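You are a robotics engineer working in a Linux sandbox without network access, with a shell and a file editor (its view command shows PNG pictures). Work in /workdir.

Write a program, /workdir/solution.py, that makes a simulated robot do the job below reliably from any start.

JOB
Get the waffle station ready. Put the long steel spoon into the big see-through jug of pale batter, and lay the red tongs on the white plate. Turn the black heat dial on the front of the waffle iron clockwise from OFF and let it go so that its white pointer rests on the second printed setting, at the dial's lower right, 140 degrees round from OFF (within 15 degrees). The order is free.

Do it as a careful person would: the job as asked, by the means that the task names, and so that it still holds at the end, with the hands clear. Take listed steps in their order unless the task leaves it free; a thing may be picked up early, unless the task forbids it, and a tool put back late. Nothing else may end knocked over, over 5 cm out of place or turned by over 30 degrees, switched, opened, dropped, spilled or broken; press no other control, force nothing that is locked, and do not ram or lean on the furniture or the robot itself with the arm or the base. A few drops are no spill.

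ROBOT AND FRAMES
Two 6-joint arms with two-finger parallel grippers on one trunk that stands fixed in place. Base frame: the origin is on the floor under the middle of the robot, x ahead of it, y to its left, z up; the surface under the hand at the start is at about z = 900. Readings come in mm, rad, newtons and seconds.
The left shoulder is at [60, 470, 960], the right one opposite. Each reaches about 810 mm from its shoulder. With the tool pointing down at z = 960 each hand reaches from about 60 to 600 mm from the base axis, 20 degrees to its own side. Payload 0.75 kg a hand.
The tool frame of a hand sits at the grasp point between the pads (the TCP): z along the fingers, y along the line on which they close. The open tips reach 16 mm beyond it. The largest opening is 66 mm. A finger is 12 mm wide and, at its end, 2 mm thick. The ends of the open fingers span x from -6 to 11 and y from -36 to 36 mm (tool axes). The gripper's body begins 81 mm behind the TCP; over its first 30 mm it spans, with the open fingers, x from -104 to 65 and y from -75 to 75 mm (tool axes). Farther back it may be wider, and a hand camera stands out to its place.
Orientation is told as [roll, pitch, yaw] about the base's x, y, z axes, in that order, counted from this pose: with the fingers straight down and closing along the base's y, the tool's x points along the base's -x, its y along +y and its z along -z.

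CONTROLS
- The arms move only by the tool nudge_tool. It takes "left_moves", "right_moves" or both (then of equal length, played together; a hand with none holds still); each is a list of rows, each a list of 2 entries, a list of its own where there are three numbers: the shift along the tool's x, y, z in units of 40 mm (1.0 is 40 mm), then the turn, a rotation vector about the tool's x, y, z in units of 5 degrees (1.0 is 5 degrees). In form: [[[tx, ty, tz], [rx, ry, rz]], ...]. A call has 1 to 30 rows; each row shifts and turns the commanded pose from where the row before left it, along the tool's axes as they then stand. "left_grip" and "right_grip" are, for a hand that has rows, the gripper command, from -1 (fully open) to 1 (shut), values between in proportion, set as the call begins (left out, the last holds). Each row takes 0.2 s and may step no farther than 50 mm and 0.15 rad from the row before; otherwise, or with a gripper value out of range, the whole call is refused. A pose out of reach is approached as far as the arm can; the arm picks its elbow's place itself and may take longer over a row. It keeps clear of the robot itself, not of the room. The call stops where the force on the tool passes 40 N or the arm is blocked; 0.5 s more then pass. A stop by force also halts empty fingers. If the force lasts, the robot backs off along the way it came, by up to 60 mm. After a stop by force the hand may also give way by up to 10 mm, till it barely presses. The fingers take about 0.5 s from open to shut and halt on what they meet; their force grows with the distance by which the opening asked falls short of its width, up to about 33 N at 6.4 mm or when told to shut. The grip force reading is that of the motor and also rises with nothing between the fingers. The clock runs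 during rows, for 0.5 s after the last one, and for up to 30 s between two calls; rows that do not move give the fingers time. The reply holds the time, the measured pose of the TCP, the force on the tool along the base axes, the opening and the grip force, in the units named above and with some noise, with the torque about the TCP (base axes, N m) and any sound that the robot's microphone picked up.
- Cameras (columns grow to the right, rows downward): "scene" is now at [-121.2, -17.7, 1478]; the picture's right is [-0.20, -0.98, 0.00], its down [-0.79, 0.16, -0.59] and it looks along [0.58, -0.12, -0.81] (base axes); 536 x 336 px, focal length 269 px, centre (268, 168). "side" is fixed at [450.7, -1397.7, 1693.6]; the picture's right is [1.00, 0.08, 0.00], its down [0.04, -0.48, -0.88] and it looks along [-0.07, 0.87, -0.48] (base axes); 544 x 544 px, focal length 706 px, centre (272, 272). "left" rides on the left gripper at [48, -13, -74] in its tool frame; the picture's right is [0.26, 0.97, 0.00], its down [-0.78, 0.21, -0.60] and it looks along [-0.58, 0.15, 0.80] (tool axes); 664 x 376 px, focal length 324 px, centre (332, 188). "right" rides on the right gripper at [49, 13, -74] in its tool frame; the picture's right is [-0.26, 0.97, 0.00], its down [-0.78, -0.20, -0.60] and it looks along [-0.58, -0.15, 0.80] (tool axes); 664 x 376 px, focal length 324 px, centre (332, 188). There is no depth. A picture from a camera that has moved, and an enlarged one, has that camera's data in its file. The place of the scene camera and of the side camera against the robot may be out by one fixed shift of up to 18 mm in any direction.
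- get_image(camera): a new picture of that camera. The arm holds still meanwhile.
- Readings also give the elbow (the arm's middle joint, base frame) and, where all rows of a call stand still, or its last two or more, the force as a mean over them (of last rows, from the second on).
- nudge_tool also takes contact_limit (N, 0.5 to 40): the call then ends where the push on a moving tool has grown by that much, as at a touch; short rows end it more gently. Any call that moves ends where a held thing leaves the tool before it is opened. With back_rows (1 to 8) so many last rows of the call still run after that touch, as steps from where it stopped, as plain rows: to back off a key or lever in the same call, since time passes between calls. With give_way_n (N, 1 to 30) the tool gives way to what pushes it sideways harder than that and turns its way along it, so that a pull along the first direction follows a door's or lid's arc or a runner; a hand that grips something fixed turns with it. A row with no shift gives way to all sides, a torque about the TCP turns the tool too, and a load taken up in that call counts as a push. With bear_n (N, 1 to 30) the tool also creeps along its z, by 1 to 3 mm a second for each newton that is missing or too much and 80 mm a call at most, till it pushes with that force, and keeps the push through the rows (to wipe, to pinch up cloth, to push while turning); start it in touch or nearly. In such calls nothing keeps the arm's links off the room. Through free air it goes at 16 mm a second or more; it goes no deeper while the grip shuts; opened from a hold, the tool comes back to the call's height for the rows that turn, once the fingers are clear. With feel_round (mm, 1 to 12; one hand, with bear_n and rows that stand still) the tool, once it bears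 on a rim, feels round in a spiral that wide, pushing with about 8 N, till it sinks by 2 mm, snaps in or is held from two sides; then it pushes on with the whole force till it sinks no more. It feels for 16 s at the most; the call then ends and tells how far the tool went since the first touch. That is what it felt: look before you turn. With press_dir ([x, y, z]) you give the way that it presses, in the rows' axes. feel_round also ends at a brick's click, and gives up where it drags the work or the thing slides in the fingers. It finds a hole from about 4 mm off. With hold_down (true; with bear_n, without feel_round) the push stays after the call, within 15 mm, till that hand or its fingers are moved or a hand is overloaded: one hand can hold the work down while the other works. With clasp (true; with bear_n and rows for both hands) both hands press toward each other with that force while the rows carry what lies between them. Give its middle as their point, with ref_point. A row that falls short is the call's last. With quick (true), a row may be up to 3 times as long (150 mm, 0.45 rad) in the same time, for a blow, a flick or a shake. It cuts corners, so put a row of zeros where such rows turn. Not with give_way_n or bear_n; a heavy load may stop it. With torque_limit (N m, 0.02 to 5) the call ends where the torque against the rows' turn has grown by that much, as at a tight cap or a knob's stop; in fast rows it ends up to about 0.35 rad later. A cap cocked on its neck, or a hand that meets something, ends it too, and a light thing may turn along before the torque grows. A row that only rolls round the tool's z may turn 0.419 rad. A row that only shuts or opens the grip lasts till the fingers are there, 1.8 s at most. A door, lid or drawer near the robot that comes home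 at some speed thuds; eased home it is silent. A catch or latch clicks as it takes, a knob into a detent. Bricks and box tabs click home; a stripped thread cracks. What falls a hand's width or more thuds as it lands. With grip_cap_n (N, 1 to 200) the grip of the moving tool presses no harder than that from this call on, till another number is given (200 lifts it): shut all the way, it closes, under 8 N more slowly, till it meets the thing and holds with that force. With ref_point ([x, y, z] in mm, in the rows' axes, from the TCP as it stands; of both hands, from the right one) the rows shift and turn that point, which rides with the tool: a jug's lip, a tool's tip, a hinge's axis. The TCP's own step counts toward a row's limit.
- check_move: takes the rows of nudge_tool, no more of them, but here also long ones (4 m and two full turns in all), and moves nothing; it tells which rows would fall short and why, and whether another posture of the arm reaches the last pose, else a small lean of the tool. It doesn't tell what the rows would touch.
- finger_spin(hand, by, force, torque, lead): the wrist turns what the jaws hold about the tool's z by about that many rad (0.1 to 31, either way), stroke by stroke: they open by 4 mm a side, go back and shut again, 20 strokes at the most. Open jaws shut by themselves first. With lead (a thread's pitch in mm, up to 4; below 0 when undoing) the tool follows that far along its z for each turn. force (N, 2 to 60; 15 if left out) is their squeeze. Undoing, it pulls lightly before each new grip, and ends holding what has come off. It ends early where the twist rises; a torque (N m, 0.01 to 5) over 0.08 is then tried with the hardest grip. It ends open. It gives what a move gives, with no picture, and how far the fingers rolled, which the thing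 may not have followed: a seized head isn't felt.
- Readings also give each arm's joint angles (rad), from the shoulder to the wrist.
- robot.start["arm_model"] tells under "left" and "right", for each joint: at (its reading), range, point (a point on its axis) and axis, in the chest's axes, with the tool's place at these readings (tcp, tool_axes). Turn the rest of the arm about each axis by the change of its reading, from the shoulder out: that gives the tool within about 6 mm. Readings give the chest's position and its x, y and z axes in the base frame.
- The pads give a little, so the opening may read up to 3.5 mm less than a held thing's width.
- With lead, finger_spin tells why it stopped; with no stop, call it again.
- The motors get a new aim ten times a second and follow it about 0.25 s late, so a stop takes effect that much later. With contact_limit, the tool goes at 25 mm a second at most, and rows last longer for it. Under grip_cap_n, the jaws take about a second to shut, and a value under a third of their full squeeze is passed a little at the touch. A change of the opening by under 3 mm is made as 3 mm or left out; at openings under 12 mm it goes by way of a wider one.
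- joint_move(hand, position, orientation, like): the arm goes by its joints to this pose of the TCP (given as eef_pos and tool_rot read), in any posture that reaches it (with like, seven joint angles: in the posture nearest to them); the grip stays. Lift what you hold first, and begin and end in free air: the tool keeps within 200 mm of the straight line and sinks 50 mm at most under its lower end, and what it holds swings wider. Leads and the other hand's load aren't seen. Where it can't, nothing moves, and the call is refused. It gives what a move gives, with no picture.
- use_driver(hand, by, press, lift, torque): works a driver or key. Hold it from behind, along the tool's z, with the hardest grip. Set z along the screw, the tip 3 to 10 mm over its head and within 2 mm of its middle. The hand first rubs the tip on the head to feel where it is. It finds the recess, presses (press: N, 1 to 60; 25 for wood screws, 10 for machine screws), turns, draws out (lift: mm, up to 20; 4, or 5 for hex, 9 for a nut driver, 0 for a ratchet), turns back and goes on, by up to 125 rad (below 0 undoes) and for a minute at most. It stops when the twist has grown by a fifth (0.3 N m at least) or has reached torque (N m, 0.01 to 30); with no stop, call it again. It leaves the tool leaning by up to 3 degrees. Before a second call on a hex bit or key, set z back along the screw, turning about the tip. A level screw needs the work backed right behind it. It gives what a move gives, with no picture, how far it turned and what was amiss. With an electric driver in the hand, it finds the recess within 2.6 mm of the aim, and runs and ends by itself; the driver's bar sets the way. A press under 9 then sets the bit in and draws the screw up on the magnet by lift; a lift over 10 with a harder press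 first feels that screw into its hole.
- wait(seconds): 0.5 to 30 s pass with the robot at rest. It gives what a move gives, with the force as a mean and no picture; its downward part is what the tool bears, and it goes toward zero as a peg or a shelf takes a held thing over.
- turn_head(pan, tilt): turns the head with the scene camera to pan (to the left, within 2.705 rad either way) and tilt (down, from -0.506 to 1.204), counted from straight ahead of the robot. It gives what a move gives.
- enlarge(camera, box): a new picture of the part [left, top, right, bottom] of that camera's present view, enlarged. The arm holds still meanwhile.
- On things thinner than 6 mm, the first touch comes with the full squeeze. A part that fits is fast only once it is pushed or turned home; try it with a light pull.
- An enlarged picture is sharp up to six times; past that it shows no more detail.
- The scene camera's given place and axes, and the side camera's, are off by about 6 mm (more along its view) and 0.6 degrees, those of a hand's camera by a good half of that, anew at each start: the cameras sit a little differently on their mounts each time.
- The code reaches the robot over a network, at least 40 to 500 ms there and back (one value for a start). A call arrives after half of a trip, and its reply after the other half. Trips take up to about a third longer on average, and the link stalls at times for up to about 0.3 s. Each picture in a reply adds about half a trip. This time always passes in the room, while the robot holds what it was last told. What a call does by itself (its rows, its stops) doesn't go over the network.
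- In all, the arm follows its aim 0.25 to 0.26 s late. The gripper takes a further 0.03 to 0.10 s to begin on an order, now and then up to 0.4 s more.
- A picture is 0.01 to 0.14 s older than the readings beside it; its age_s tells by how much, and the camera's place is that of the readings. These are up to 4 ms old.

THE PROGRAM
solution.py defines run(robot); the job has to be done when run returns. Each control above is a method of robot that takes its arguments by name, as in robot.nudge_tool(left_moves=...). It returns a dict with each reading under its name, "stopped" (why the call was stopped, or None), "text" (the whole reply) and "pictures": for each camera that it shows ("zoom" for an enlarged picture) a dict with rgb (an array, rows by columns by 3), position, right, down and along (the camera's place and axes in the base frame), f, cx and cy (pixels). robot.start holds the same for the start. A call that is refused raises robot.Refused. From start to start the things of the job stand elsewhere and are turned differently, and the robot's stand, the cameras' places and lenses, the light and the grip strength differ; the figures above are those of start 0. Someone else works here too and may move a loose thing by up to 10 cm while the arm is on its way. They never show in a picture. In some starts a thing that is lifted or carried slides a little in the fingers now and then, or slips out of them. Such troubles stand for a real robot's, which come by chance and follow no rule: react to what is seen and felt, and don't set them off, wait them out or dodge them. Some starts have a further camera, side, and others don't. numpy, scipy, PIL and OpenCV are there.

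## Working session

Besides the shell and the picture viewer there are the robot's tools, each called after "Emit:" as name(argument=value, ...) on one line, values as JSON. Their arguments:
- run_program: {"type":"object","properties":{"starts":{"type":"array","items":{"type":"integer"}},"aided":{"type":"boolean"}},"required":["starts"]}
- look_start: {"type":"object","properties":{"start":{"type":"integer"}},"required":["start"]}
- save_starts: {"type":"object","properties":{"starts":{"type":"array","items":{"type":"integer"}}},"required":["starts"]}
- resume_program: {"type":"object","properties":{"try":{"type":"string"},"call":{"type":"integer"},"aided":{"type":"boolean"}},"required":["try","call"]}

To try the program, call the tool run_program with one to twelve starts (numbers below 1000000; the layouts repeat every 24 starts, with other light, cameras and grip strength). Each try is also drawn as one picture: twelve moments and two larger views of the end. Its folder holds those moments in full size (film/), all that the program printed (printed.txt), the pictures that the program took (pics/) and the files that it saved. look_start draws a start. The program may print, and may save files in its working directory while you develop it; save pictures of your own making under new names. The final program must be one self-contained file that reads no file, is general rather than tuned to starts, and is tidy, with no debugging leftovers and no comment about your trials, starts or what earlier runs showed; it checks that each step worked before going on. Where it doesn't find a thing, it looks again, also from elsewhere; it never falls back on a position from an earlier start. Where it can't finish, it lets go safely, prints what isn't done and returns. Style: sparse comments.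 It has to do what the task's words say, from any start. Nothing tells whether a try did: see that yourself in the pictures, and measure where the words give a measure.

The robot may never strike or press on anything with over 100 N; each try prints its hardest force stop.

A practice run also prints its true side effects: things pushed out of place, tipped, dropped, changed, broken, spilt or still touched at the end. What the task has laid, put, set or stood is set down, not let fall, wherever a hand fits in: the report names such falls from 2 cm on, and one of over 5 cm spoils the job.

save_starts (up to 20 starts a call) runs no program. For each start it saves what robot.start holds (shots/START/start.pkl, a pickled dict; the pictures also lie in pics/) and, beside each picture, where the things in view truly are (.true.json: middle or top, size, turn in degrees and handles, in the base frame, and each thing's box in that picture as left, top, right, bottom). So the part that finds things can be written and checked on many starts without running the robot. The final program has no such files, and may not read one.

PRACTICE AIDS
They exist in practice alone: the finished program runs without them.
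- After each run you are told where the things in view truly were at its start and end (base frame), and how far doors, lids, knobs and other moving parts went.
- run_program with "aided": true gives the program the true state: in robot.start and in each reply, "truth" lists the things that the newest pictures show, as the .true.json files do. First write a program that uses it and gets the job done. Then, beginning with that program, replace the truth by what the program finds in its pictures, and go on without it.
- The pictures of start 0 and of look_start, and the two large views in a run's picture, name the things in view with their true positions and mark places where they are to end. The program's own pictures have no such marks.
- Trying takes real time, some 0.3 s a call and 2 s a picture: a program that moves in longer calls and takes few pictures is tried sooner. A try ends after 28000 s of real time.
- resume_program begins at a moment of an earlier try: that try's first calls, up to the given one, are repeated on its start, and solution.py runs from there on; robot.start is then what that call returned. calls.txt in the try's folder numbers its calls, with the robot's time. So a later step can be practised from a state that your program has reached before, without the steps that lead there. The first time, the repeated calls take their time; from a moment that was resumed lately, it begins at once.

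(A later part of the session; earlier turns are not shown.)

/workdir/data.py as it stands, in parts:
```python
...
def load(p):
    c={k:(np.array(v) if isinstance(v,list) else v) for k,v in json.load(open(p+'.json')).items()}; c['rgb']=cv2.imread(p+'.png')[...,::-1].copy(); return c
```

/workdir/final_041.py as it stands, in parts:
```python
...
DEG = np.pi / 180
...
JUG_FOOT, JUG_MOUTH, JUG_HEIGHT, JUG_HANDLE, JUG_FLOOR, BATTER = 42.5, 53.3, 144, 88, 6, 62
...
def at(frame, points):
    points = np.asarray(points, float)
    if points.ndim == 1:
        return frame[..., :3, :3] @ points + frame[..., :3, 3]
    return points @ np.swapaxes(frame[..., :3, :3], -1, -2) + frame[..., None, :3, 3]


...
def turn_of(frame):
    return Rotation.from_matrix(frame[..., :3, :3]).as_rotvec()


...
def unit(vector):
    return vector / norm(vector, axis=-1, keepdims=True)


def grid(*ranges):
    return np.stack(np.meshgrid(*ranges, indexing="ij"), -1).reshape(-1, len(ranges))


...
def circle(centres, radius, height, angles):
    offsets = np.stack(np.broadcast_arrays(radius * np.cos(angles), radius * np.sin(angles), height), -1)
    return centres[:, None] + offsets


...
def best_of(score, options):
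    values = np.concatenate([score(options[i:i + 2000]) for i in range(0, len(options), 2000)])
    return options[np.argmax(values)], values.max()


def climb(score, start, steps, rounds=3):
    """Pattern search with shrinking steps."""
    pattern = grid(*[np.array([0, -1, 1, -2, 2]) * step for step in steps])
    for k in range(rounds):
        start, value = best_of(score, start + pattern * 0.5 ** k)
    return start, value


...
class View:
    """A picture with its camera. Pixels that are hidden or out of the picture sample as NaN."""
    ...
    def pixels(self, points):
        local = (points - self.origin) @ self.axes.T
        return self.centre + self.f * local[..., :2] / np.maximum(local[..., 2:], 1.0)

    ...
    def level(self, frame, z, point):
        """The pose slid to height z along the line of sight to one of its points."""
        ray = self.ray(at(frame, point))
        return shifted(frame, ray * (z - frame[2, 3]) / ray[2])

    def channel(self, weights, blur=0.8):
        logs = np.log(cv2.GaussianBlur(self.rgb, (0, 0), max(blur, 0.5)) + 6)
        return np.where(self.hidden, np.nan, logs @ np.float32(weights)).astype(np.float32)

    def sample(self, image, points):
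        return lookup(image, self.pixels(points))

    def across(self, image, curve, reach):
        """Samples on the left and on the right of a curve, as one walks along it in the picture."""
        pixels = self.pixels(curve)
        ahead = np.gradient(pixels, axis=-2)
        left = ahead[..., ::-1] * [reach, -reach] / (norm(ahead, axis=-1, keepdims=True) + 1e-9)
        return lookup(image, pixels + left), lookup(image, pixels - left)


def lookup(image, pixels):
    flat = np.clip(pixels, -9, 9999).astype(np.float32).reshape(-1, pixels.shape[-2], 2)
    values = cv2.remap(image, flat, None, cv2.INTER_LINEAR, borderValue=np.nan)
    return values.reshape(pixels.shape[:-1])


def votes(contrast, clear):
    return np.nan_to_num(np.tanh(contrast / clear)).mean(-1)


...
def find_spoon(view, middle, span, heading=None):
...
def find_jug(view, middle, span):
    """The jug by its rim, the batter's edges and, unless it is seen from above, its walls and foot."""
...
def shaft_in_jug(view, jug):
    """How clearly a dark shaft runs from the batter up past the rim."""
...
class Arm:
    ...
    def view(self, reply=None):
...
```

View /workdir/runs/041_start7207/film.png

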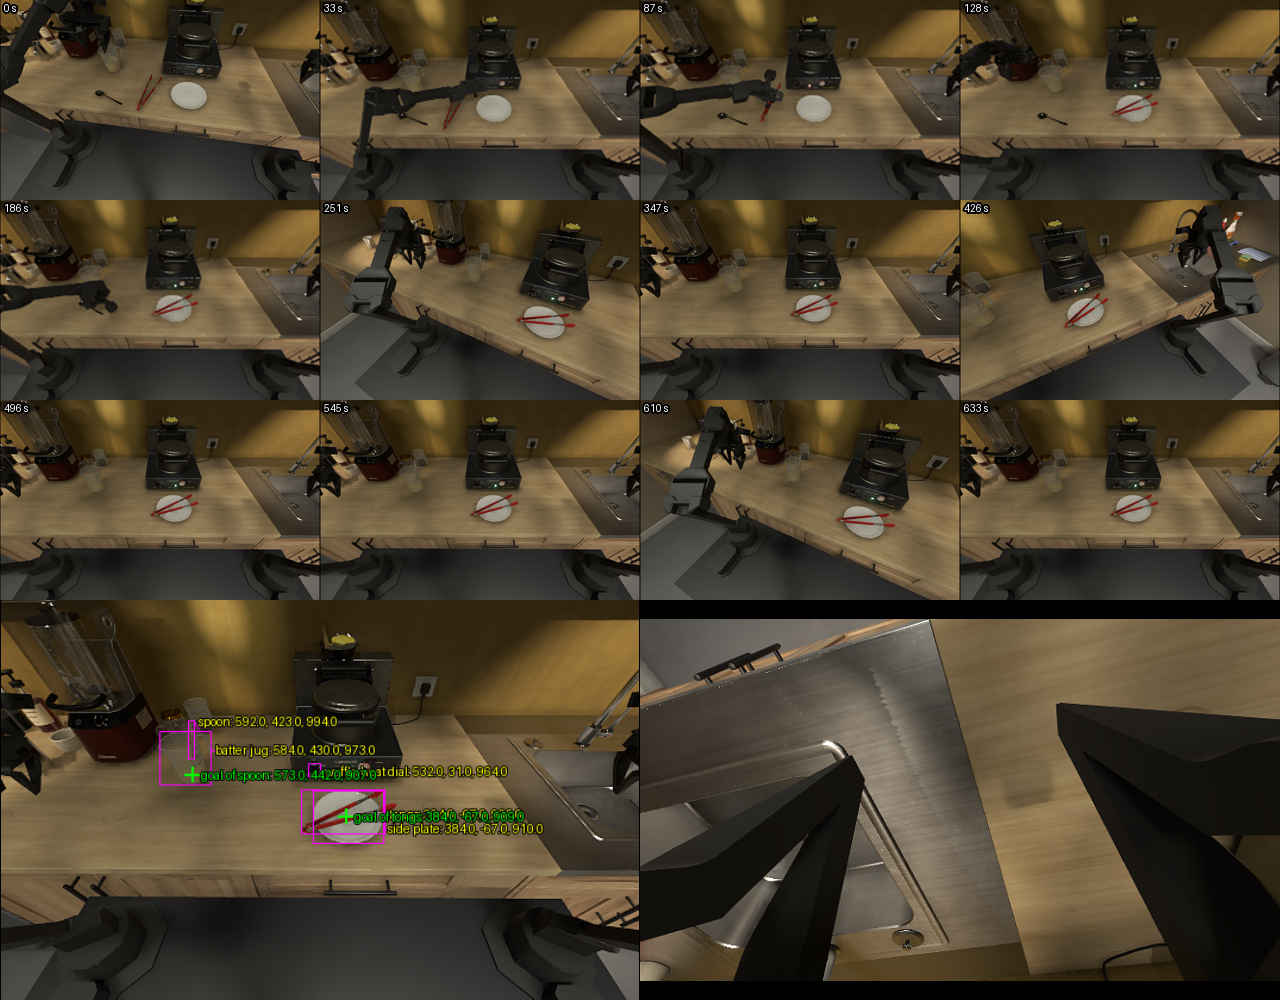

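```bash
cd /workdir && cut -c1-170 runs/041_start7207/calls.txt | sed -n 60,260p; ls runs/041_start7207/pics | grep png | sed -n 1,140p | tr '\n' ' '; ls *.py *.sh
```

```text
60 104.5 s nudge_tool
61 105.9 s nudge_tool
62 107.3 s nudge_tool
63 108.7 s nudge_tool
64 111.8 s nudge_tool
65 117.0 s nudge_tool
66 117.3 s enlarge
67 117.9 s enlarge
68 118.3 s enlarge
69 118.8 s enlarge
70 119.8 s enlarge
71 127.6 s nudge_tool
72 128.8 s nudge_tool
73 129.1 s get_image
74 129.6 s enlarge
75 136.9 s nudge_tool
76 141.9 s nudge_tool
77 142.2 s get_image
78 145.3 s nudge_tool
79 145.6 s get_image
80 150.3 s nudge_tool
81 150.6 s enlarge
82 151.2 s enlarge
83 151.6 s enlarge
84 152.1 s enlarge
85 153.1 s enlarge
86 154.0 s enlarge
87 155.2 s enlarge
88 156.6 s enlarge
89 157.9 s enlarge
90 165.9 s nudge_tool
91 167.1 s nudge_tool
92 167.4 s get_image
93 167.9 s enlarge
94 175.2 s nudge_tool
95 180.0 s nudge_tool
96 180.3 s get_image
97 183.7 s nudge_tool
98 184.0 s get_image
99 185.6 s nudge_tool
100 186.8 s nudge_tool
101 188.4 s nudge_tool
102 190.0 s nudge_tool
103 191.6 s nudge_tool
104 193.2 s nudge_tool
105 194.8 s nudge_tool
106 197.7 s nudge_tool
107 200.8 s nudge_tool
108 207.3 s nudge_tool
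109 208.5 s nudge_tool
110 208.8 s enlarge
111 211.9 s nudge_tool
112 213.1 s nudge_tool
113 213.4 s enlarge
114 214.0 s enlarge
115 219.3 s nudge_tool
116 220.9 s nudge_tool
117 222.5 s nudge_tool
118 224.1 s nudge_tool
119 224.4 s enlarge
120 226.1 s nudge_tool
121 227.4 s nudge_tool
122 231.1 s nudge_tool
123 234.2 s nudge_tool
124 235.6 s nudge_tool
125 235.8 s enlarge
126 236.5 s enlarge
127 236.9 s enlarge
128 237.4 s enlarge
129 238.4 s enlarge
130 239.5 s enlarge
131 240.8 s enlarge
132 242.2 s enlarge
133 243.5 s enlarge
134 244.9 s enlarge
135 246.2 s enlarge
136 247.5 s enlarge
137 248.6 s enlarge
138 251.0 s turn_head
139 251.3 s get_image
140 251.7 s enlarge
141 253.0 s enlarge
142 254.2 s enlarge
143 255.5 s enlarge
144 256.8 s enlarge
145 258.1 s enlarge
146 259.5 s enlarge
147 260.5 s enlarge
148 263.1 s turn_head
149 263.4 s get_image
150 263.8 s enlarge
151 265.1 s enlarge
152 266.2 s enlarge
153 267.4 s enlarge
154 268.7 s enlarge
155 270.0 s enlarge
156 271.2 s enlarge
157 272.3 s enlarge
158 273.3 s enlarge
159 274.5 s enlarge
160 275.7 s enlarge
161 276.9 s enlarge
162 278.2 s enlarge
163 279.4 s enlarge
164 280.8 s enlarge
165 283.0 s turn_head
166 283.3 s get_image
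167 291.0 s nudge_tool
168 291.3 s get_image
169 297.8 s nudge_tool
170 298.1 s enlarge
171 298.7 s enlarge
172 299.2 s enlarge
173 299.7 s enlarge
174 300.8 s enlarge
175 301.8 s enlarge
176 303.1 s enlarge
177 304.4 s enlarge
178 305.7 s enlarge
179 307.1 s enlarge
180 308.4 s enlarge
181 309.6 s enlarge
182 310.5 s enlarge
183 312.8 s turn_head
184 313.1 s get_image
185 313.5 s enlarge
186 314.8 s enlarge
187 316.1 s enlarge
188 317.5 s enlarge
189 318.8 s enlarge
190 320.1 s enlarge
191 321.4 s enlarge
192 322.4 s enlarge
193 325.0 s turn_head
194 325.3 s get_image
195 325.7 s enlarge
196 327.0 s enlarge
197 328.3 s enlarge
198 329.6 s enlarge
199 330.9 s enlarge
200 332.2 s enlarge
201 333.5 s enlarge
202 334.6 s enlarge
203 335.6 s enlarge
204 337.0 s enlarge
205 338.3 s enlarge
206 339.7 s enlarge
207 341.1 s enlarge
208 342.4 s enlarge
209 343.8 s enlarge
210 344.8 s enlarge
211 347.1 s turn_head
212 347.4 s get_image
213 349.5 s enlarge
214 350.1 s enlarge
215 350.5 s enlarge
216 351.0 s enlarge
217 352.1 s enlarge
218 353.1 s enlarge
219 354.5 s enlarge
220 355.8 s enlarge
221 357.2 s enlarge
222 358.4 s enlarge
223 359.6 s enlarge
224 361.0 s enlarge
225 361.9 s enlarge
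226 364.3 s turn_head
227 364.6 s get_image
228 365.0 s enlarge
229 366.3 s enlarge
230 367.6 s enlarge
231 369.0 s enlarge
232 370.3 s enlarge
233 371.6 s enlarge
234 372.9 s enlarge
235 373.9 s enlarge
236 376.5 s turn_head
237 376.7 s get_image
238 377.2 s enlarge
239 378.6 s enlarge
240 379.9 s enlarge
241 381.1 s enlarge
242 382.3 s enlarge
243 383.6 s enlarge
244 384.8 s enlarge
245 385.8 s enlarge
246 386.8 s enlarge
247 388.1 s enlarge
248 389.4 s enlarge
249 390.7 s enlarge
250 391.9 s enlarge
251 393.2 s enlarge
252 394.6 s enlarge
253 396.9 s turn_head
254 397.2 s get_image
255 399.1 s enlarge
256 399.7 s enlarge
257 400.2 s enlarge
258 400.7 s enlarge
259 401.7 s enlarge
260 402.6 s enlarge
000_left.png 000_right.png 000_scene.png 000_side.png 005_scene.png 006_zoom.png 007_zoom.png 008_zoom.png 009_zoom.png 010_zoom.png 011_zoom.png 012_zoom.png 013_zoom.png 015_zoom.png 018_left.png 021_left.png 025_left.png 028_left.png 042_zoom.png 043_zoom.png 044_zoom.png 045_zoom.png 046_zoom.png 049_left.png 051_left.png 064_zoom.png 065_left.png 066_zoom.png 071_zoom.png 084_zoom.png 085_zoom.png 086_zoom.png 087_zoom.png 088_zoom.png 092_left.png 093_zoom.png 097_left.png 100_left.png 102_zoom.png 103_zoom.png 104_zoom.png 105_zoom.png 106_zoom.png 108_zoom.png 109_zoom.png 110_zoom.png 111_zoom.png 115_left.png 116_zoom.png 120_left.png 122_left.png 137_zoom.png 140_zoom.png 141_zoom.png 147_zoom.png 154_zoom.png 155_zoom.png 156_zoom.png 157_zoom.png 158_zoom.png 159_zoom.png 160_zoom.png 161_zoom.png 162_zoom.png 163_zoom.png 164_zoom.png 165_zoom.png 167_zoom.png 169_scene.png 170_zoom.png 171_zoom.png 172_zoom.png 173_zoom.png 174_zoom.png 175_zoom.png 176_zoom.png 177_zoom.png 179_scene.png 180_zoom.png 181_zoom.png 182_zoom.png 183_zoom.png 184_zoom.png 185_zoom.png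 186_zoom.png 187_zoom.png 188_zoom.png 189_zoom.png 190_zoom.png 191_zoom.png 192_zoom.png 194_zoom.png 195_zoom.png 197_scene.png 199_left.png 201_zoom.png 202_zoom.png 204_zoom.png 205_zoom.png 206_zoom.png 207_zoom.png 208_zoom.png 209_zoom.png 210_zoom.png 211_zoom.png 212_zoom.png 213_zoom.png 214_zoom.png 216_scene.png 217_zoom.png 218_zoom.png 219_zoom.png 220_zoom.png 221_zoom.png 222_zoom.png 223_zoom.png 224_zoom.png 226_scene.png 227_zoom.png 228_zoom.png 229_zoom.png 230_zoom.png 231_zoom.png 232_zoom.png 233_zoom.png 234_zoom.png 235_zoom.png 236_zoom.png 237_zoom.png 238_zoom.png 239_zoom.png 240_zoom.png 242_zoom.png 243_zoom.png 245_scene.png 246_zoom.png 247_zoom.png 248_zoom.png 249_zoom.png 250_zoom.png build.sh
data.py
dial.sh
dv.py
e1.py
e10.py
e11.py
e2.py
e3.py
e4.py
e5.py
e6.py
e7.py
e8.py
e9.py
ed.py
final.py
final_034.py
final_037.py
final_039.py
final_041.py
log.sh
mont.py
solution.py
sum.sh
t1.py
t10.py
t11.py
t12.py
t13.py
t14.py
t15.py
t16.py
t17.py
t18.py
t19.py
t2.py
t20.py
t21.py
t22.py
t23.py
t24.py
t25.py
t26.py
t27.py
t28.py
t29.py
t3.py
t30.py
t31.py
t32.py
t33.py
t34.py
t35.py
t36.py
t37.py
t38.py
t39.py
t4.py
t40.py
t41.py
t5.py
t6.py
t7.py
t8.py
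t9.py
```

```bash
cd /workdir && cat mont.py data.py; python3 - <<'E'
from PIL import Image
d='runs/041_start7207/pics/'
n=['104_zoom','137_zoom','140_zoom','147_zoom','156_zoom','204_zoom','172_zoom','173_zoom','195_zoom']
ims=[Image.open(d+x+'.png').convert('RGB').resize((620,390)) for x in n]
M=Image.new('RGB',(1860,1170))
for i,m in enumerate(ims): M.paste(m,((i%3)*620,(i//3)*390))
M.save('/tmp/m7207.png')
E
```

```text
import sys,numpy as np
from PIL import Image,ImageDraw
def mont(files,out,cols=3,scale=1.0,labels=None):
    ims=[(Image.open(f).convert('RGB') if isinstance(f,str) else Image.fromarray(f)) for f in files]
    w=max(i.width for i in ims);h=max(i.height for i in ims)
    w=int(w*scale);h=int(h*scale)
    rows=(len(ims)+cols-1)//cols
    M=Image.new('RGB',(w*cols,h*rows))
    for k,i in enumerate(ims):
        i=i.resize((int(i.width*scale),int(i.height*scale)),Image.LANCZOS)
        ImageDraw.Draw(i).text((3,3),str(labels[k]) if labels else (files[k][-28:] if isinstance(files[k],str) else str(k)),fill=(0,255,255))
        M.paste(i,((k%cols)*w,(k//cols)*h))
    M.save(out)
if __name__=='__main__':
    mont(sys.argv[4:],sys.argv[1],int(sys.argv[2]),float(sys.argv[3]))
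import glob,pickle,json,cv2,numpy as np
def surveys():
    for f in sorted(glob.glob('runs/009_*/D.pkl')+glob.glob('runs/010_*/D.pkl')):
        yield int(f.split('start')[1].split('/')[0]),pickle.load(open(f,'rb'))
def load(p):
    c={k:(np.array(v) if isinstance(v,list) else v) for k,v in json.load(open(p+'.json')).items()}; c['rgb']=cv2.imread(p+'.png')[...,::-1].copy(); return c
```

View /tmp/m7207.png

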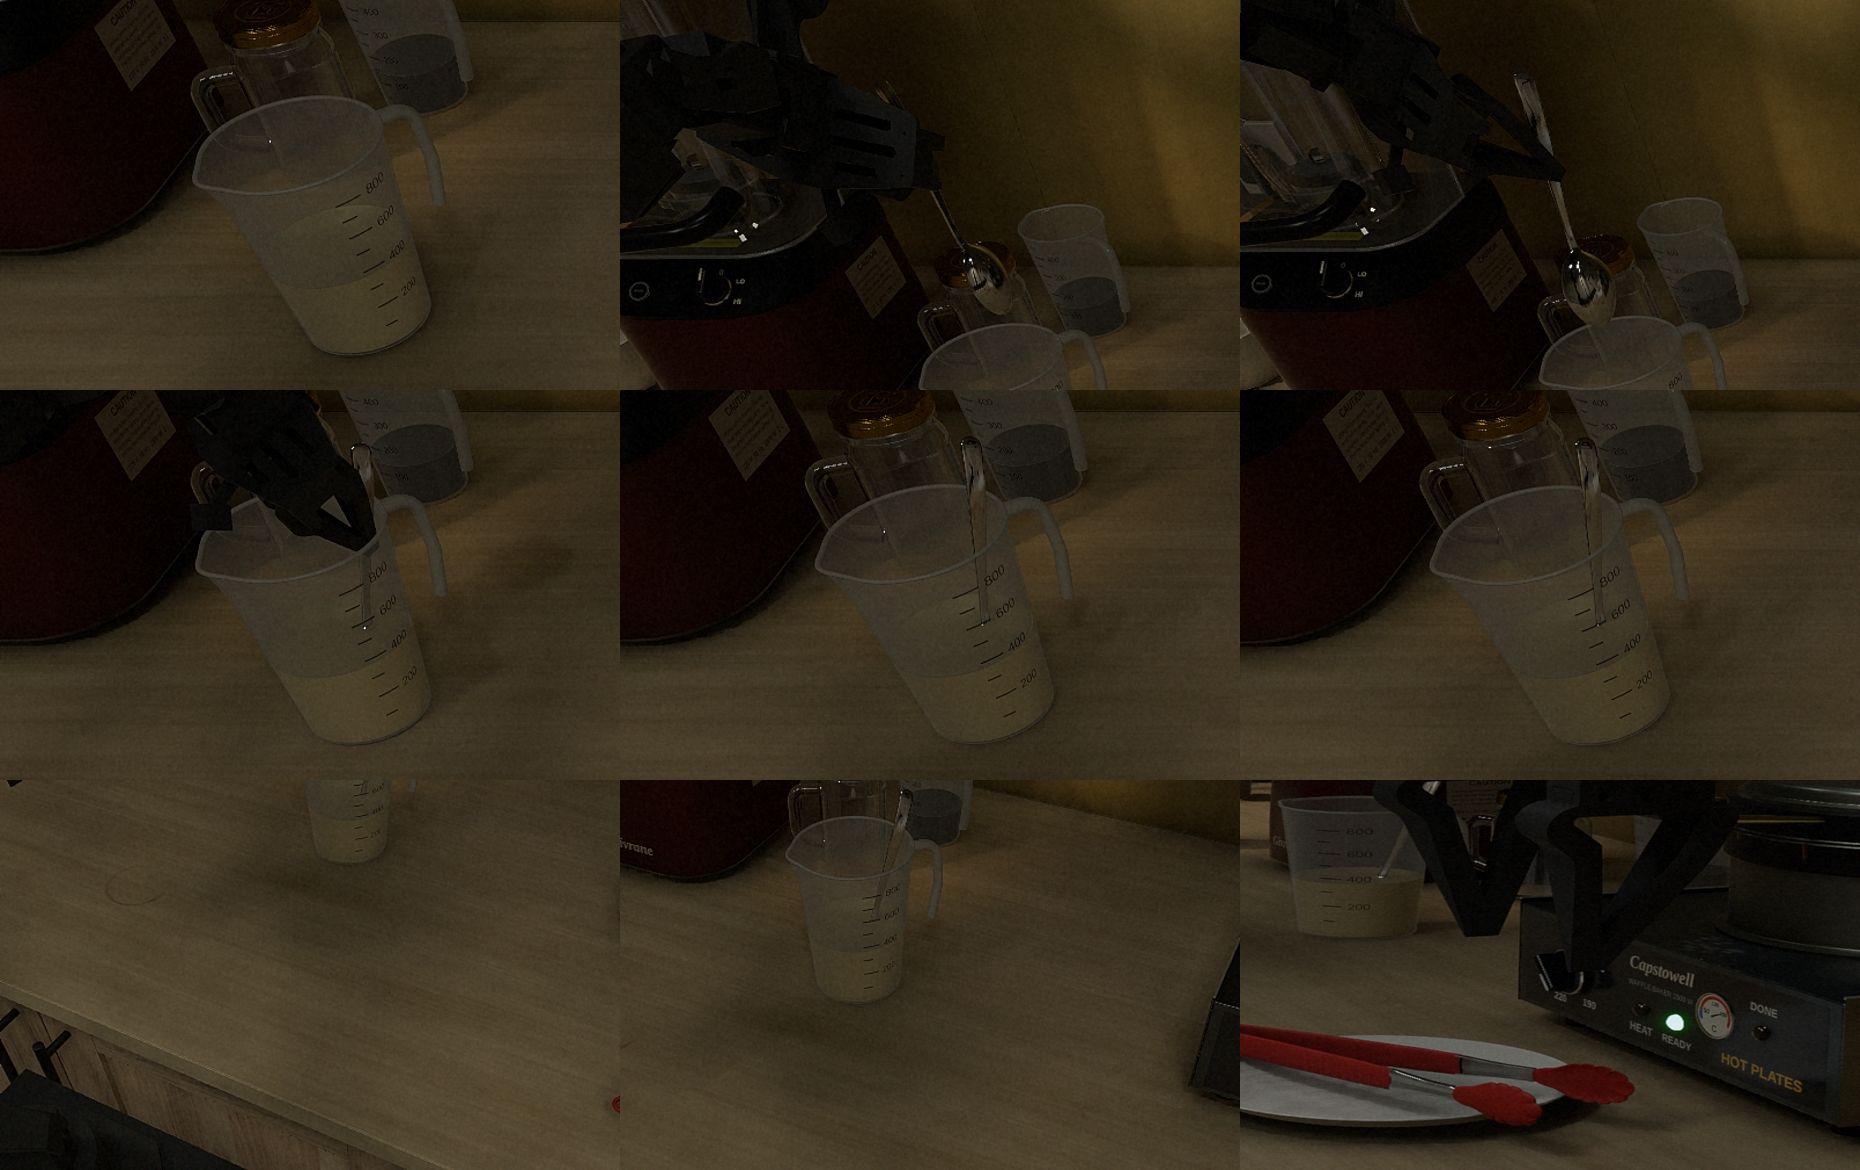

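```bash
cd /workdir && nproc && ls runs | cut -d_ -f1 | uniq -c | tr '\n' ' ' && cat > j1.py <<'E'
import glob,pickle,json,numpy as np,cv2
from multiprocessing import Pool
import final_041 as S
from data import load
cv2.setNumThreads(1)
def one(d):
    out=[]
    for f in sorted(glob.glob(d+'/pics/*_zoom.json')):
        c=json.load(open(f)); 
        if c['position'][1]<-500: continue
        v=S.View(load(f[:-5]))
        h,w=v.hidden.shape
        ray=np.r_[(np.array([w,h])/2-v.centre)/v.f,1]@v.axes
        p=v.origin+ray*(1000-v.origin[2])/ray[2]
        rad=w/2/v.f*((p-v.origin)@v.axes[2])
        if not(185<rad<215) or p[1]<80 or p[0]<380: continue
        fr,q=S.find_jug(v,np.r_[p[:2],900],50)
        if q>0.4:
            fr=v.level(fr,900,100*S.Z)
            out.append((f[:-5],fr,q,S.shaft_in_jug(v,fr)))
    return d,out
if __name__=='__main__':
    ds=[d for d in sorted(glob.glob('runs/*_start*')) if int(d[5:8])>=25]
    R=dict(Pool().map(one,ds,1)); pickle.dump(R,open('jugs.pkl','wb'))
    for d,o in R.items(): print(d[5:],' '.join('%s:%.2f'%(f[-8:-5],s) for f,_,q,s in o))
E
time python3 j1.py
```

```text
2
      1 003       1 004       3 005       1 006       1 007       1 008      12 009      12 010       1 011       1 012       1 013       1 014       1 015       1 016       6 017       6 018       6 019       1 020       1 021       1 022       3 023       2 024       1 025       4 026       4 027       8 028       1 029       4 030      12 031      12 032       6 033      12 034       1 035       8 036      12 037       6 038      12 039      12 040      12 041 025_start21 
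026_start1 012:0.15 054:0.14 086:0.14 118:0.15 149:0.15 179:0.15 203:0.15 226:0.15
026_start17 012:0.15 056:0.14 086:0.14 113:0.16 136:0.13 166:0.16
026_start19 012:0.03 051:0.03 093:0.02 124:0.04 148:0.02 176:0.02 201:0.02
026_start8 012:0.19 058:0.20 082:0.21 112:0.21 139:0.19 163:0.20 192:0.21 218:0.19
027_start1 012:0.16 025:0.17 069:0.17 100:0.16
027_start17 012:0.15 026:0.14 069:0.15 099:0.13 127:0.16
027_start19 012:0.03 025:0.02 065:0.02 107:0.03 137:0.01 165:0.03
027_start8 012:0.19 058:0.20 089:0.21
028_start26 012:0.24 050:0.26 093:0.28 122:0.26 128:0.17 137:0.26 142:0.25 147:0.25 153:0.23 158:0.25 163:0.27
028_start27 012:0.05 055:0.06 086:0.06 092:0.05 112:0.06 148:0.05 154:0.05 173:0.08 180:0.59 187:0.93
028_start28 014:0.14 027:0.16 082:0.16 112:0.15 119:0.14 142:0.15 150:0.40 158:0.70
028_start30 012:0.20 054:0.21 106:0.22 135:0.21 170:0.22 175:0.09 199:0.13 204:0.41 212:0.88
028_start33 012:0.03 050:0.05 090:0.03 119:0.04 126:0.03 149:0.05 156:0.60 163:0.72
028_start35 013:0.01 054:0.02 085:0.04 127:0.03 134:0.02 157:0.10 164:0.63 172:0.88
028_start36 012:0.18 058:0.20 089:0.19 124:0.20 131:0.19 154:0.15 161:0.67 169:0.92
028_start39 012:0.07 059:0.08 090:0.08 104:0.08 150:0.06 157:0.06 179:0.11 185:0.62 193:0.87
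029_start8 012:0.22 055:0.23 097:0.21 134:0.20
030_start24 012:0.04 053:0.06 084:0.04 092:0.05 113:0.09 120:0.48 128:0.92
030_start25 012:0.16 054:0.18 088:0.15 094:0.15 116:0.23 122:0.45 130:0.75
030_start26 012:0.26 046:0.24 085:0.26 113:0.24 119:0.17 137:0.24 143:0.77 151:0.88
030_start28 014:0.14 057:0.15 088:0.12 096:0.13 118:0.14 125:0.54 133:0.93
031_start29 012:0.21 055:0.21 086:0.21 093:0.10 112:0.14 119:0.52 127:0.88
031_start31 012:0.08 044:0.10 064:0.12 103:0.09 110:0.11 130:0.10 139:0.53 147:0.95
031_start34 014:0.01 058:0.01 091:0.01 097:0.03 117:0.04 124:0.60 132:0.97
031_start37 012:0.08 055:0.08 086:0.09 093:0.10 114:0.12 121:0.56 129:0.81
031_start38 012:0.06 052:0.06 083:0.06 118:0.06 125:0.06 147:0.06 161:0.05 182:0.08 188:0.51 196:0.84
031_start40 012:0.23 025:0.24 064:0.23 095:0.21 102:0.08 122:0.15 128:0.63 136:0.91
031_start41 012:0.20 052:0.20 084:0.20 114:0.20 144:0.21 150:0.12 169:0.16 176:0.46 183:0.78
031_start42 012:0.09 054:0.08 085:0.08 091:0.07 112:0.09 119:0.63 127:0.88
031_start43 012:0.05 047:0.06 090:0.03 123:0.05 151:0.04 156:0.05 175:0.09 183:0.36 191:0.88
031_start44 012:0.12 025:0.12 068:0.10 098:0.10 104:0.13 123:0.10 130:0.48 138:0.72
031_start45 012:0.06 052:0.07 064:0.08 103:0.06 131:0.05 164:0.09 171:0.07 190:0.15 196:0.74 204:0.86
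031_start47 012:0.09 052:0.08 085:0.10 091:0.07 102:0.08 108:0.09 127:0.09 134:0.58 142:0.79
032_start50 012:0.28 047:0.27 086:0.28 114:0.26 120:0.18 139:0.23 145:0.67 153:0.75
032_start51 012:0.06 053:0.07 084:0.06 090:0.05 111:0.12 119:0.68 128:0.92
032_start54 012:0.24 053:0.25 094:0.25 123:0.25 157:0.25 162:0.04 173:0.25 182:0.05 204:0.15 209:0.39 217:0.84
032_start56 012:0.23 055:0.24 084:0.24 115:0.23 122:0.14 142:0.16 148:0.53 156:0.79
032_start57 013:0.07 050:0.08 093:0.06 121:0.08 128:0.05 148:0.06 154:0.07 174:0.06 182:0.38 189:0.94
032_start59 013:0.03 050:0.04 089:0.04 118:0.04 125:0.04 148:0.09 155:0.61 163:0.93
032_start60 012:0.09 055:0.08 086:0.10 121:0.09 128:0.08 149:0.08 156:0.08 175:0.08 182:0.53 190:0.80
032_start63 012:0.06 026:0.05 074:0.06 113:0.05 142:0.06 175:0.05 181:0.05 201:0.09 207:0.66 215:0.91
032_start64 012:0.21 052:0.22 091:0.21 121:0.22 126:0.20 132:0.21 137:0.21 143:0.19 148:0.22 154:0.23
032_start65 012:0.17 053:0.18 083:0.18 112:0.18 118:0.11 139:0.13 146:0.39 154:0.81
032_start67 014:0.05 059:0.05 091:0.03 120:0.03 127:0.07 138:0.04 149:0.05 167:0.09 174:0.46 182:0.89
032_start70 012:0.04 052:0.04 082:0.04 088:0.03 111:0.13 118:0.63 126:0.91
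033_start112 012:0.19 052:0.20 083:0.18 090:0.14 111:0.09 119:0.37 127:0.67
033_start64 012:0.22 054:0.21 085:0.22 092:0.24 114:0.10 121:0.36 129:0.65
033_start74 013:0.23 024:0.25 066:0.25 096:0.23 102:0.15 124:0.18 130:0.74 138:0.92
033_start78 012:0.25 052:0.26 083:0.26 095:0.26 129:0.26 135:0.08 156:0.26 162:0.09 184:0.29 190:0.64 198:0.84
033_start82 012:0.00 053:0.01 085:0.01 091:0.01 109:0.16 116:0.65 124:0.95
033_start88 012:0.20 053:0.20 084:0.20 091:0.18 112:0.15 119:0.38 127:0.75
034_start1200 014:0.07 056:0.09 086:0.08 116:0.08 123:0.07 146:0.05 153:0.52 162:0.86
034_start1201 012:0.09 053:0.09 083:0.09 089:0.09 112:0.17 119:0.63 129:0.81
034_start1202 012:0.24 025:0.24 062:0.25 084:0.25 112:0.25 118:0.18 141:0.24 158:0.26 167:0.26 187:0.26 222:0.24 257:0.25 308:0.25 360:0.25 400:0.26
034_start1203 012:0.04 047:0.03 087:0.04 116:0.02 151:0.04 156:0.03 173:0.02 180:0.52 189:0.90
034_start1204 012:0.14 025:0.16 065:0.13 095:0.16 102:0.12 127:0.11 135:0.49 141:0.15 145:0.13 153:0.49 162:0.90
034_start1205 012:0.24 025:0.24 065:0.22 096:0.22 132:0.24 138:0.17 156:0.19 163:0.50 172:0.68
034_start1206 012:0.19 052:0.19 083:0.21 095:0.22 137:0.21 143:0.13 182:0.21 188:0.13 206:0.16 212:0.31 221:0.72
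034_start1207 012:0.08 043:0.13 055:0.09 093:0.10 100:0.10 121:0.07 128:0.43 137:0.84
034_start1208 012:0.21 055:0.21 084:0.22 114:0.22 121:0.16 139:0.14 145:0.73 154:0.92
034_start1209 013:0.06 026:0.07 069:0.04 099:0.06 106:0.03 127:0.05 134:0.79 143:0.95
034_start1210 012:0.02 025:0.02 067:0.04 098:0.03 104:0.04 122:0.10 137:0.91
034_start1211 011:0.02 048:0.03 060:0.04 101:0.04 129:0.03 165:0.03 171:0.02 193:0.10 199:0.57 208:0.88
035_start1202 012:0.24 046:0.25 085:0.24 113:0.26 119:0.18 141:0.18 148:0.57 157:0.74
036_start1202 012:0.24 025:0.23 060:0.25 097:0.25 126:0.27 132:0.17 153:0.19 160:0.47 169:0.62
036_start1213 012:0.08 055:0.08 086:0.08 093:0.08 113:0.04 121:0.57 131:0.86
036_start1215 012:0.04 053:0.04 092:0.05 127:0.05 134:0.03 154:0.10 161:0.68 170:0.90
036_start1221 012:0.05 025:0.06 039:0.05 051:0.04 081:0.05 088:0.06 110:0.17 117:0.59 126:0.84 134:0.84 162:0.84 198:0.84
036_start1226 012:0.23 047:0.24 086:0.25 115:0.23 121:0.16 143:0.26 153:0.23 174:0.18 180:0.60 189:0.86
036_start1232 014:0.18 059:0.17 089:0.19 120:0.17 148:0.18 155:0.11 175:0.11 180:0.61 189:0.86
036_start1233 012:0.09 025:0.09 067:0.06 096:0.11 103:0.09 123:0.06 132:0.62 141:0.73
036_start1250 012:0.29 047:0.28 085:0.29 114:0.28 120:0.23 141:0.22 147:0.78 156:0.93
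037_start2412 012:0.15 025:0.14 069:0.13 099:0.12 121:0.12 155:0.11 162:0.13 180:0.13 186:0.47 195:0.72
037_start2413 012:0.07 025:0.04 068:0.07 098:0.05 104:0.07 122:0.09 129:0.63 138:0.90
037_start2414 012:0.06 050:0.06 081:0.06 111:0.06 146:0.07 153:0.08 175:0.05 181:0.06 203:0.05 209:0.40 218:0.75
037_start2415 012:0.05 059:0.05 089:0.05 124:0.05 130:0.04 146:0.14 153:0.81 162:0.92
037_start2416 012:0.16 057:0.16 089:0.16 096:0.14 117:0.09 125:0.30 135:0.84
037_start2417 012:0.21 052:0.20 084:0.22 113:0.21 141:0.21 147:0.15 167:0.13 174:0.46 183:0.74
037_start2418 012:0.08 055:0.10 086:0.08 092:0.11 111:0.12 119:0.58 128:0.93
037_start2419 012:0.02 050:0.02 091:0.01 120:0.01 150:0.02 157:0.03 175:0.08 183:0.38 192:0.86
037_start2420 012:0.09 054:0.09 085:0.10 091:0.10 112:0.13 119:0.60 128:0.84
037_start2421 012:0.05 052:0.06 062:0.06 091:0.08 103:0.05 109:0.05 118:0.06 124:0.03 142:0.17 150:0.77 173:0.04 178:0.04 196:0.10 203:0.74 211:0.95 221:0.95 229:0.95 239:0.95
037_start2422 012:0.04 052:0.04 082:0.05 088:0.02 111:0.07 118:0.63 127:0.93
037_start2423 012:0.03 053:0.03 084:0.04 119:0.05 125:0.02 144:0.08 152:0.78 161:0.84
038_start1232 014:0.18 059:0.17 089:0.19 120:0.18 127:0.11 144:0.17 150:0.69 160:0.88
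038_start2402 013:0.25 050:0.21 089:0.24 118:0.22 146:0.24 151:0.16 171:0.19 178:0.81 186:0.96
038_start2417 012:0.22 052:0.20 081:0.21 110:0.21 116:0.14 137:0.14 144:0.48 153:0.94
038_start2421 012:0.06 025:0.06 066:0.06 110:0.07 139:0.06 145:0.04 163:0.15 169:0.75 178:0.96
038_start2443 012:0.03 056:0.05 085:0.04 118:0.02 125:0.05 144:0.10 152:0.44 161:0.89
038_start2445 012:0.05 025:0.06 064:0.05 094:0.05 126:0.06 133:0.05 153:0.22 160:0.61 169:0.87
039_start4800 012:0.08 054:0.09 086:0.07 093:0.10 114:0.09 121:0.53 130:0.85
039_start4801 014:0.16 057:0.16 090:0.15 096:0.15 118:0.15 124:0.14 145:0.21 152:0.52 161:0.88
039_start4802 012:0.25 025:0.25 065:0.25 094:0.25 100:0.19 122:0.20 129:0.74 138:0.93
039_start4803 012:0.08 047:0.09 087:0.09 117:0.07 124:0.09 143:0.08 151:0.59 160:0.90
039_start4804 012:0.15 052:0.14 083:0.14 090:0.12 115:0.11 122:0.55 132:0.49
039_start4805 012:0.22 055:0.24 087:0.23 094:0.17 113:0.17 120:0.65 130:0.89
039_start4806 012:0.21 052:0.20 083:0.20 118:0.20 124:0.06 135:0.21 140:0.04 167:0.26 173:0.51 182:0.85
039_start4807 011:0.13 042:0.13 084:0.18 090:0.12 110:0.12 116:0.66 125:0.81
039_start4808 014:0.23 059:0.24 090:0.27 122:0.26 129:0.16 138:0.25 145:0.15 162:0.16 168:0.69 177:0.92
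039_start4809 013:0.02 048:0.06 090:0.08 118:0.07 125:0.05 144:0.14 151:0.56 160:0.70
039_start4810 012:0.04 025:0.02 066:0.04 097:0.03 103:0.04 121:0.16 127:0.69 136:0.93
039_start4811 010:0.03 047:0.04 086:0.02 115:0.04 151:0.02 158:0.04 179:0.13 187:0.51 196:0.88
040_start4812 012:0.10 054:0.10 085:0.09 120:0.10 127:0.12 146:0.12 153:0.60 162:0.80
040_start4813 012:0.05 053:0.06 085:0.06 092:0.07 112:0.08 119:0.63 128:0.88
040_start4814 012:0.07 054:0.04 085:0.05 114:0.04 127:0.05 170:0.05 177:0.05 195:0.06 201:0.05 221:0.05 252:0.05 258:0.05 277:0.08 284:0.44 293:0.84
040_start4815 012:0.03 058:0.05 090:0.03 119:0.03 153:0.06 159:0.05 177:0.13 184:0.84 193:0.92
040_start4816 012:0.17 026:0.17 068:0.18 099:0.17 106:0.14 128:0.09 135:0.33 144:0.68
040_start4817 013:0.20 056:0.10 086:0.21 115:0.19 121:0.15 142:0.12 150:0.25 159:0.71
040_start4818 013:0.08 056:0.08 087:0.08 094:0.10 118:0.08 125:0.60 134:0.90
040_start4819 013:0.02 057:0.02 091:0.04 120:0.04 127:0.05 146:0.06 154:0.34 163:0.91
040_start4820 012:0.09 054:0.08 084:0.08 090:0.03 110:0.06 117:0.64 126:0.86
040_start4821 012:0.08 025:0.08 065:0.09 094:0.08 124:0.08 131:0.08 151:0.08 158:0.54 167:0.83
040_start4822 012:0.04 052:0.03 083:0.04 089:0.04 111:0.09 119:0.69 128:0.96
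040_start4823 012:0.11 055:0.06 087:0.05 094:0.07 113:0.10 120:0.62 129:0.94
041_start7200 012:0.04 053:0.04 084:0.05 091:0.04 112:0.06 119:0.48 129:0.77
041_start7201 012:0.13 054:0.14 084:0.13 090:0.15 117:0.40 123:0.29 132:0.59
041_start7202 012:0.27 046:0.27 087:0.26 116:0.27 122:0.17 142:0.21 149:0.75 158:0.94
041_start7203 012:0.06 060:0.08 091:0.09 098:0.08 118:0.07 126:0.30 135:0.74
041_start7204 012:0.10 052:0.10 083:0.10 090:0.08 112:0.08 119:0.49 129:0.46
041_start7205 012:0.25 054:0.24 085:0.24 120:0.24 127:0.19 139:0.23 146:0.19 166:0.17 172:0.55 181:0.84
041_start7206 012:0.20 052:0.20 082:0.21 118:0.20 124:0.05 145:0.10 151:0.54 160:0.86
041_start7207 012:0.11 044:0.09 086:0.10 093:0.13 104:0.12 116:0.09 141:0.11 147:0.40 156:0.27 204:0.29 248:0.26 291:0.28 334:0.27 376:0.31 419:0.29 462:0.27
041_start7208 012:0.25 055:0.23 085:0.25 092:0.15 112:0.15 118:0.64 127:0.87
041_start7209 013:0.06 026:0.07 068:0.08 098:0.06 105:0.04 125:0.08 132:0.79 141:0.95
041_start7210 012:0.01 052:0.02 083:0.02 089:0.01 111:0.14 117:0.34 126:0.65
041_start7211 013:0.02 050:0.06 091:0.04 120:0.03 156:0.03 163:0.02 186:0.07 193:0.64 202:0.84
real	1m17.236s
user	2m4.543s
sys	0m2.956s
```

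```bash
cd /workdir && cat > j2.py <<'E'
import pickle,sys,time,numpy as np,cv2
from multiprocessing import Pool
from final_041 import *
from data import load
cv2.setNumThreads(1)
def edge_match(view, near, clear=0.05):
    scale = view.scale(near)
    images = [view.channel(weights, 0.6 * scale) * scale / 8 for weights in ([0.4, 0.4, 0.2], [0.35, 0.15, -0.5])]
    grain = sum((cv2.Sobel(image, -1, 1, 0) + 1j * cv2.Sobel(image, -1, 0, 1)) ** 2 for image in images)
    grain /= np.abs(grain) + clear ** 2
    real, imag = (cv2.GaussianBlur(np.float32(part), (0, 0), scale) for part in (grain.real, grain.imag))
    def along(pixels):
        wanted = (unit(np.gradient(pixels, axis=-2)) @ [1j, -1]) ** 2
        return np.nan_to_num(lookup(real, pixels) * wanted.real + lookup(imag, pixels) * wanted.imag)
    return along
def new(view,jug,clear,mode):
    scale = view.scale(jug[:3, 3])
    along=edge_match(view,jug[:3,3],clear)
    share = np.linspace(0.1, 1.4, 20)[:, None]
    half=np.interp(share,[0,1.1],[2.8,6])
    def score(params):
        low = np.c_[params[:, :2], np.full(len(params), BATTER)][:, None]
        high = circle(np.zeros((1, 3)), JUG_MOUTH - 4, JUG_HEIGHT, params[:, 2:])
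        shaft = at(jug, low + share * (high - low))
        side=unit(np.cross(high-low,view.ray(shaft)))*half
        best=[]
        for k in (0.7,1):
            a,b=(along(view.pixels(shaft+s*k*side)) for s in(-1,1))
            best.append(np.minimum(a,b).mean(-1) if mode==0 else np.minimum(a.mean(-1),b.mean(-1)))
        return np.max(best,0)
    places = np.arange(-30, 31, 4.0)
    params, _ = best_of(score, grid(places, places, np.arange(0, 360, 4) * DEG))
    return climb(score, params, [1, 1, DEG])[1]
def dark(view,jug,clear,reach,w,top=1.15):
    scale = view.scale(jug[:3, 3])
    image = view.channel(w, scale)
    share = np.linspace(0.1, top, 16)[:, None]
    def score(params):
        low = np.c_[params[:, :2], np.full(len(params), BATTER)][:, None]
        high = circle(np.zeros((1, 3)), JUG_MOUTH - 4, JUG_HEIGHT, params[:, 2:])
        shaft = at(jug, low + share * (high - low))
        return votes(np.minimum(*view.across(image, shaft, reach * scale)) - view.sample(image, shaft), clear)
    places = np.arange(-30, 31, 4.0)
    params, _ = best_of(score, grid(places, places, np.arange(0, 360, 4) * DEG))
    return climb(score, params, [1, 1, DEG])[1]
def one(e):
    lab,(f,fr,q,s)=e; v=View(load(f))
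    return [lab,s,new(v,fr,0.05,0),new(v,fr,0.025,0),new(v,fr,0.025,1),dark(v,fr,0.3,8,[0.1,0.2,0.7]),dark(v,fr,0.15,8,[0.1,0.2,0.7])],f
if __name__=='__main__':
    R=pickle.load(open('jugs.pkl','rb')); E=[]
    for d,o in R.items():
        if int(d[5:8])<37 or not o: continue
        E+=[(0,o[0]),(1,o[-1])]
    res=Pool().map(one,E,1); A=np.array([r[0] for r in res]); F=np.array([r[1] for r in res]); pickle.dump((A,F),open('j2.pkl','wb'))
    np.set_printoptions(precision=2,suppress=True,linewidth=150)
    for k in range(1,A.shape[1]): print(k,'empty',np.sort(A[A[:,0]==0,k])[-6:],'full',np.sort(A[A[:,0]==1,k])[:8])
    for a,f in zip(A,F):
        if a[0]==1 and (a[1]<0.7 or a[3]<0.4) or a[0]==0 and (a[1]>0.24 or a[3]>0.3): print(f,a)
E
time python3 j2.py
```

```text
1 empty [0.23 0.25 0.25 0.25 0.25 0.27] full [0.27 0.46 0.49 0.59 0.65 0.68 0.7  0.71]
2 empty [0.11 0.11 0.11 0.12 0.16 0.17] full [0.22 0.22 0.25 0.28 0.31 0.32 0.32 0.33]
3 empty [0.16 0.19 0.2  0.22 0.27 0.27] full [0.3  0.32 0.32 0.33 0.35 0.35 0.36 0.37]
4 empty [0.27 0.28 0.28 0.29 0.3  0.31] full [0.36 0.38 0.39 0.4  0.42 0.44 0.44 0.45]
5 empty [0.19 0.19 0.2  0.21 0.21 0.23] full [0.3  0.47 0.51 0.58 0.66 0.68 0.68 0.73]
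6 empty [0.33 0.35 0.36 0.36 0.37 0.4 ] full [0.5  0.65 0.74 0.74 0.83 0.85 0.86 0.86]
runs/037_start2414/pics/218_zoom [1.   0.75 0.31 0.36 0.39 0.74 0.89]
runs/037_start2416/pics/135_zoom [1.   0.84 0.25 0.3  0.36 0.83 0.96]
runs/038_start2402/pics/013_zoom [0.   0.25 0.04 0.11 0.22 0.21 0.37]
runs/039_start4801/pics/161_zoom [1.   0.88 0.32 0.35 0.45 0.88 0.97]
runs/039_start4802/pics/012_zoom [0.   0.25 0.05 0.13 0.24 0.2  0.36]
runs/039_start4804/pics/132_zoom [1.   0.49 0.22 0.32 0.4  0.51 0.74]
runs/039_start4808/pics/177_zoom [1.   0.92 0.33 0.37 0.44 0.92 0.99]
runs/039_start4810/pics/136_zoom [1.   0.93 0.39 0.39 0.49 0.91 0.99]
runs/040_start4816/pics/144_zoom [1.   0.68 0.34 0.39 0.42 0.66 0.86]
runs/040_start4817/pics/159_zoom [1.   0.71 0.33 0.39 0.47 0.74 0.94]
runs/041_start7201/pics/132_zoom [1.   0.59 0.34 0.48 0.53 0.58 0.74]
runs/041_start7202/pics/012_zoom [0.   0.27 0.07 0.14 0.21 0.23 0.4 ]
runs/041_start7204/pics/129_zoom [1.   0.46 0.64 0.69 0.72 0.47 0.65]
runs/041_start7205/pics/012_zoom [0.   0.25 0.11 0.2  0.25 0.21 0.36]
runs/041_start7207/pics/462_zoom [1.   0.27 0.28 0.33 0.44 0.3  0.5 ]
runs/041_start7208/pics/012_zoom [0.   0.25 0.07 0.14 0.24 0.19 0.35]
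runs/041_start7210/pics/126_zoom [1.   0.65 0.22 0.32 0.38 0.68 0.83]
runs/041_start7211/pics/202_zoom [1.   0.84 0.32 0.35 0.46 0.83 0.95]
real	0m41.423s
user	1m19.948s
sys	0m1.610s
```

```bash
cd /workdir && cat > j3.py <<'E'
from j2 import *
def both(view,jug,wd,clear,cd,top=1.35):
    scale = view.scale(jug[:3, 3])
    along=edge_match(view,jug[:3,3],clear)
    image = view.channel([0.1,0.2,0.7], scale)
    share = np.linspace(0.1, top, 18)[:, None]
    half=np.interp(share,[0,1.1],[2.5,5.4])
    def score(params):
        low = np.c_[params[:, :2], np.full(len(params), BATTER)][:, None]
        high = circle(np.zeros((1, 3)), JUG_MOUTH - 4, JUG_HEIGHT, params[:, 2:])
        shaft = at(jug, low + share * (high - low))
        side=unit(np.cross(high-low,view.ray(shaft)))*half
        e=np.minimum(along(view.pixels(shaft+side)),along(view.pixels(shaft-side))).mean(-1)
        l,r=view.across(image, shaft, 8 * scale); m=view.sample(image, shaft)
        c=np.minimum(l,r)-m
        if wd<0: c=np.maximum(c,m-np.maximum(l,r))
        return e+abs(wd)*votes(c,cd)
    places = np.arange(-30, 31, 4.0)
    params, _ = best_of(score, grid(places, places, np.arange(0, 360, 4) * DEG))
    return climb(score, params, [1, 1, DEG])[1]
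def one(e):
    lab,(f,fr,q,s)=e; v=View(load(f))
    return [lab,s,both(v,fr,1,0.05,0.3),both(v,fr,-1,0.05,0.3),both(v,fr,0.5,0.05,0.3),both(v,fr,0.5,0.05,0.15),both(v,fr,0.5,0.05,0.15,1.15),both(v,fr,0.3,0.05,0.1)],f
if __name__=='__main__':
    R=pickle.load(open('jugs.pkl','rb')); E=[]
    for d,o in R.items():
        if int(d[5:8])<37 or not o: continue
        E+=[(0,o[0]),(1,o[-1])]
    res=Pool().map(one,E,1); A=np.array([r[0] for r in res]); F=np.array([r[1] for r in res])
    np.set_printoptions(precision=2,suppress=True,linewidth=150)
    for k in range(1,A.shape[1]): print(k,'empty',np.sort(A[A[:,0]==0,k])[-6:],'full',np.sort(A[A[:,0]==1,k])[:8])
E
time python3 j3.py
cat > j4.py <<'E'
import glob,json
from final_041 import *
from data import load
for f in sorted(glob.glob('runs/041_start7207/pics/*_zoom.json')):
    n=int(f.split('/')[-1][:3])
    if not 158<=n<=330: continue
    v=View(load(f[:-5])); h,w=v.hidden.shape
    ray=np.r_[(np.array([w,h])/2-v.centre)/v.f,1]@v.axes
    p=v.origin+ray*(909-v.origin[2])/ray[2]; rad=w/2/v.f*((p-v.origin)@v.axes[2])
    if 170<rad<197:
        fr,q=find_spoon(v,np.r_[p[:2],900],50)
        if fr is not None: print(n,'side' if v.origin[1]<-500 else 'head',round(rad),v.level(fr,900,9*Z)[:3,3].round(),round(turn_of(fr)[2]/DEG),round(q,2))
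E
python3 j4.py
```

```text
1 empty [0.23 0.25 0.25 0.25 0.25 0.27] full [0.27 0.46 0.49 0.59 0.65 0.68 0.7  0.71]
2 empty [0.16 0.17 0.17 0.17 0.18 0.19] full [0.27 0.3  0.64 0.64 0.71 0.72 0.73 0.77]
3 empty [0.34 0.34 0.37 0.41 0.41 0.42] full [0.61 0.69 0.72 0.76 0.84 0.91 0.93 0.93]
4 empty [0.11 0.11 0.12 0.12 0.13 0.13] full [0.16 0.28 0.38 0.4  0.4  0.45 0.47 0.48]
5 empty [0.13 0.13 0.13 0.14 0.15 0.16] full [0.22 0.31 0.45 0.46 0.48 0.48 0.49 0.51]
6 empty [0.1  0.1  0.13 0.13 0.17 0.17] full [0.29 0.34 0.46 0.49 0.58 0.58 0.6  0.61]
7 empty [0.1  0.11 0.11 0.12 0.12 0.13] full [0.3  0.33 0.33 0.34 0.37 0.37 0.4  0.44]
158 head 192 [598. 389. 900.] 13 0.23
165 head 192 [555. -15. 900.] -91 0.67
167 head 191 [ 555. -149.  900.] 91 0.66
176 head 192 [ 681. -216.  900.] -95 0.57
177 head 194 [559. -31. 900.] -90 0.68
186 head 194 [ 544. -149.  900.] 97 0.72
187 head 191 [ 554. -152.  900.] 90 0.68
195 side 192 [604. 172. 900.] -116 0.68
206 head 194 [579. 128. 900.] -105 0.28
213 head 192 [556. -35. 900.] -91 0.67
214 head 191 [ 547. -152.  900.] 97 0.69
223 head 193 [ 681. -215.  900.] -95 0.57
224 head 195 [419. -79. 900.] -64 0.64
233 head 192 [ 550. -143.  900.] 93 0.68
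234 head 191 [554. -18. 900.] -91 0.69
242 side 190 [588. 154. 900.] -112 0.7
243 side 191 [542. -29. 900.] -99 0.75
250 head 194 [551. -27. 900.] -94 0.69
257 head 193 [555. -17. 900.] -91 0.64
258 head 191 [ 556. -153.  900.] 90 0.64
267 head 191 [ 549. -187.  900.] -97 0.68
268 head 191 [ 558. -152.  900.] 91 0.66
277 head 191 [550. -22. 900.] -94 0.69
278 head 191 [ 545. -188.  900.] -97 0.67
285 side 191 [ 544. -192.  900.] -98 0.71
293 head 191 [ 547. -146.  900.] 97 0.69
300 head 191 [552. -15. 900.] -92 0.66
301 head 192 [ 555. -151.  900.] 91 0.65
310 head 192 [557. -16. 900.] -91 0.68
311 head 194 [ 549. -186.  900.] -97 0.67
320 head 191 [555.  -9. 900.] -90 0.67
321 head 194 [ 553. -150.  900.] 91 0.67
328 side 192 [607. 183. 900.] -117 0.71
329 side 190 [543. -40. 900.] -99 0.76
real	0m56.380s
user	1m48.422s
sys	0m2.377s
```

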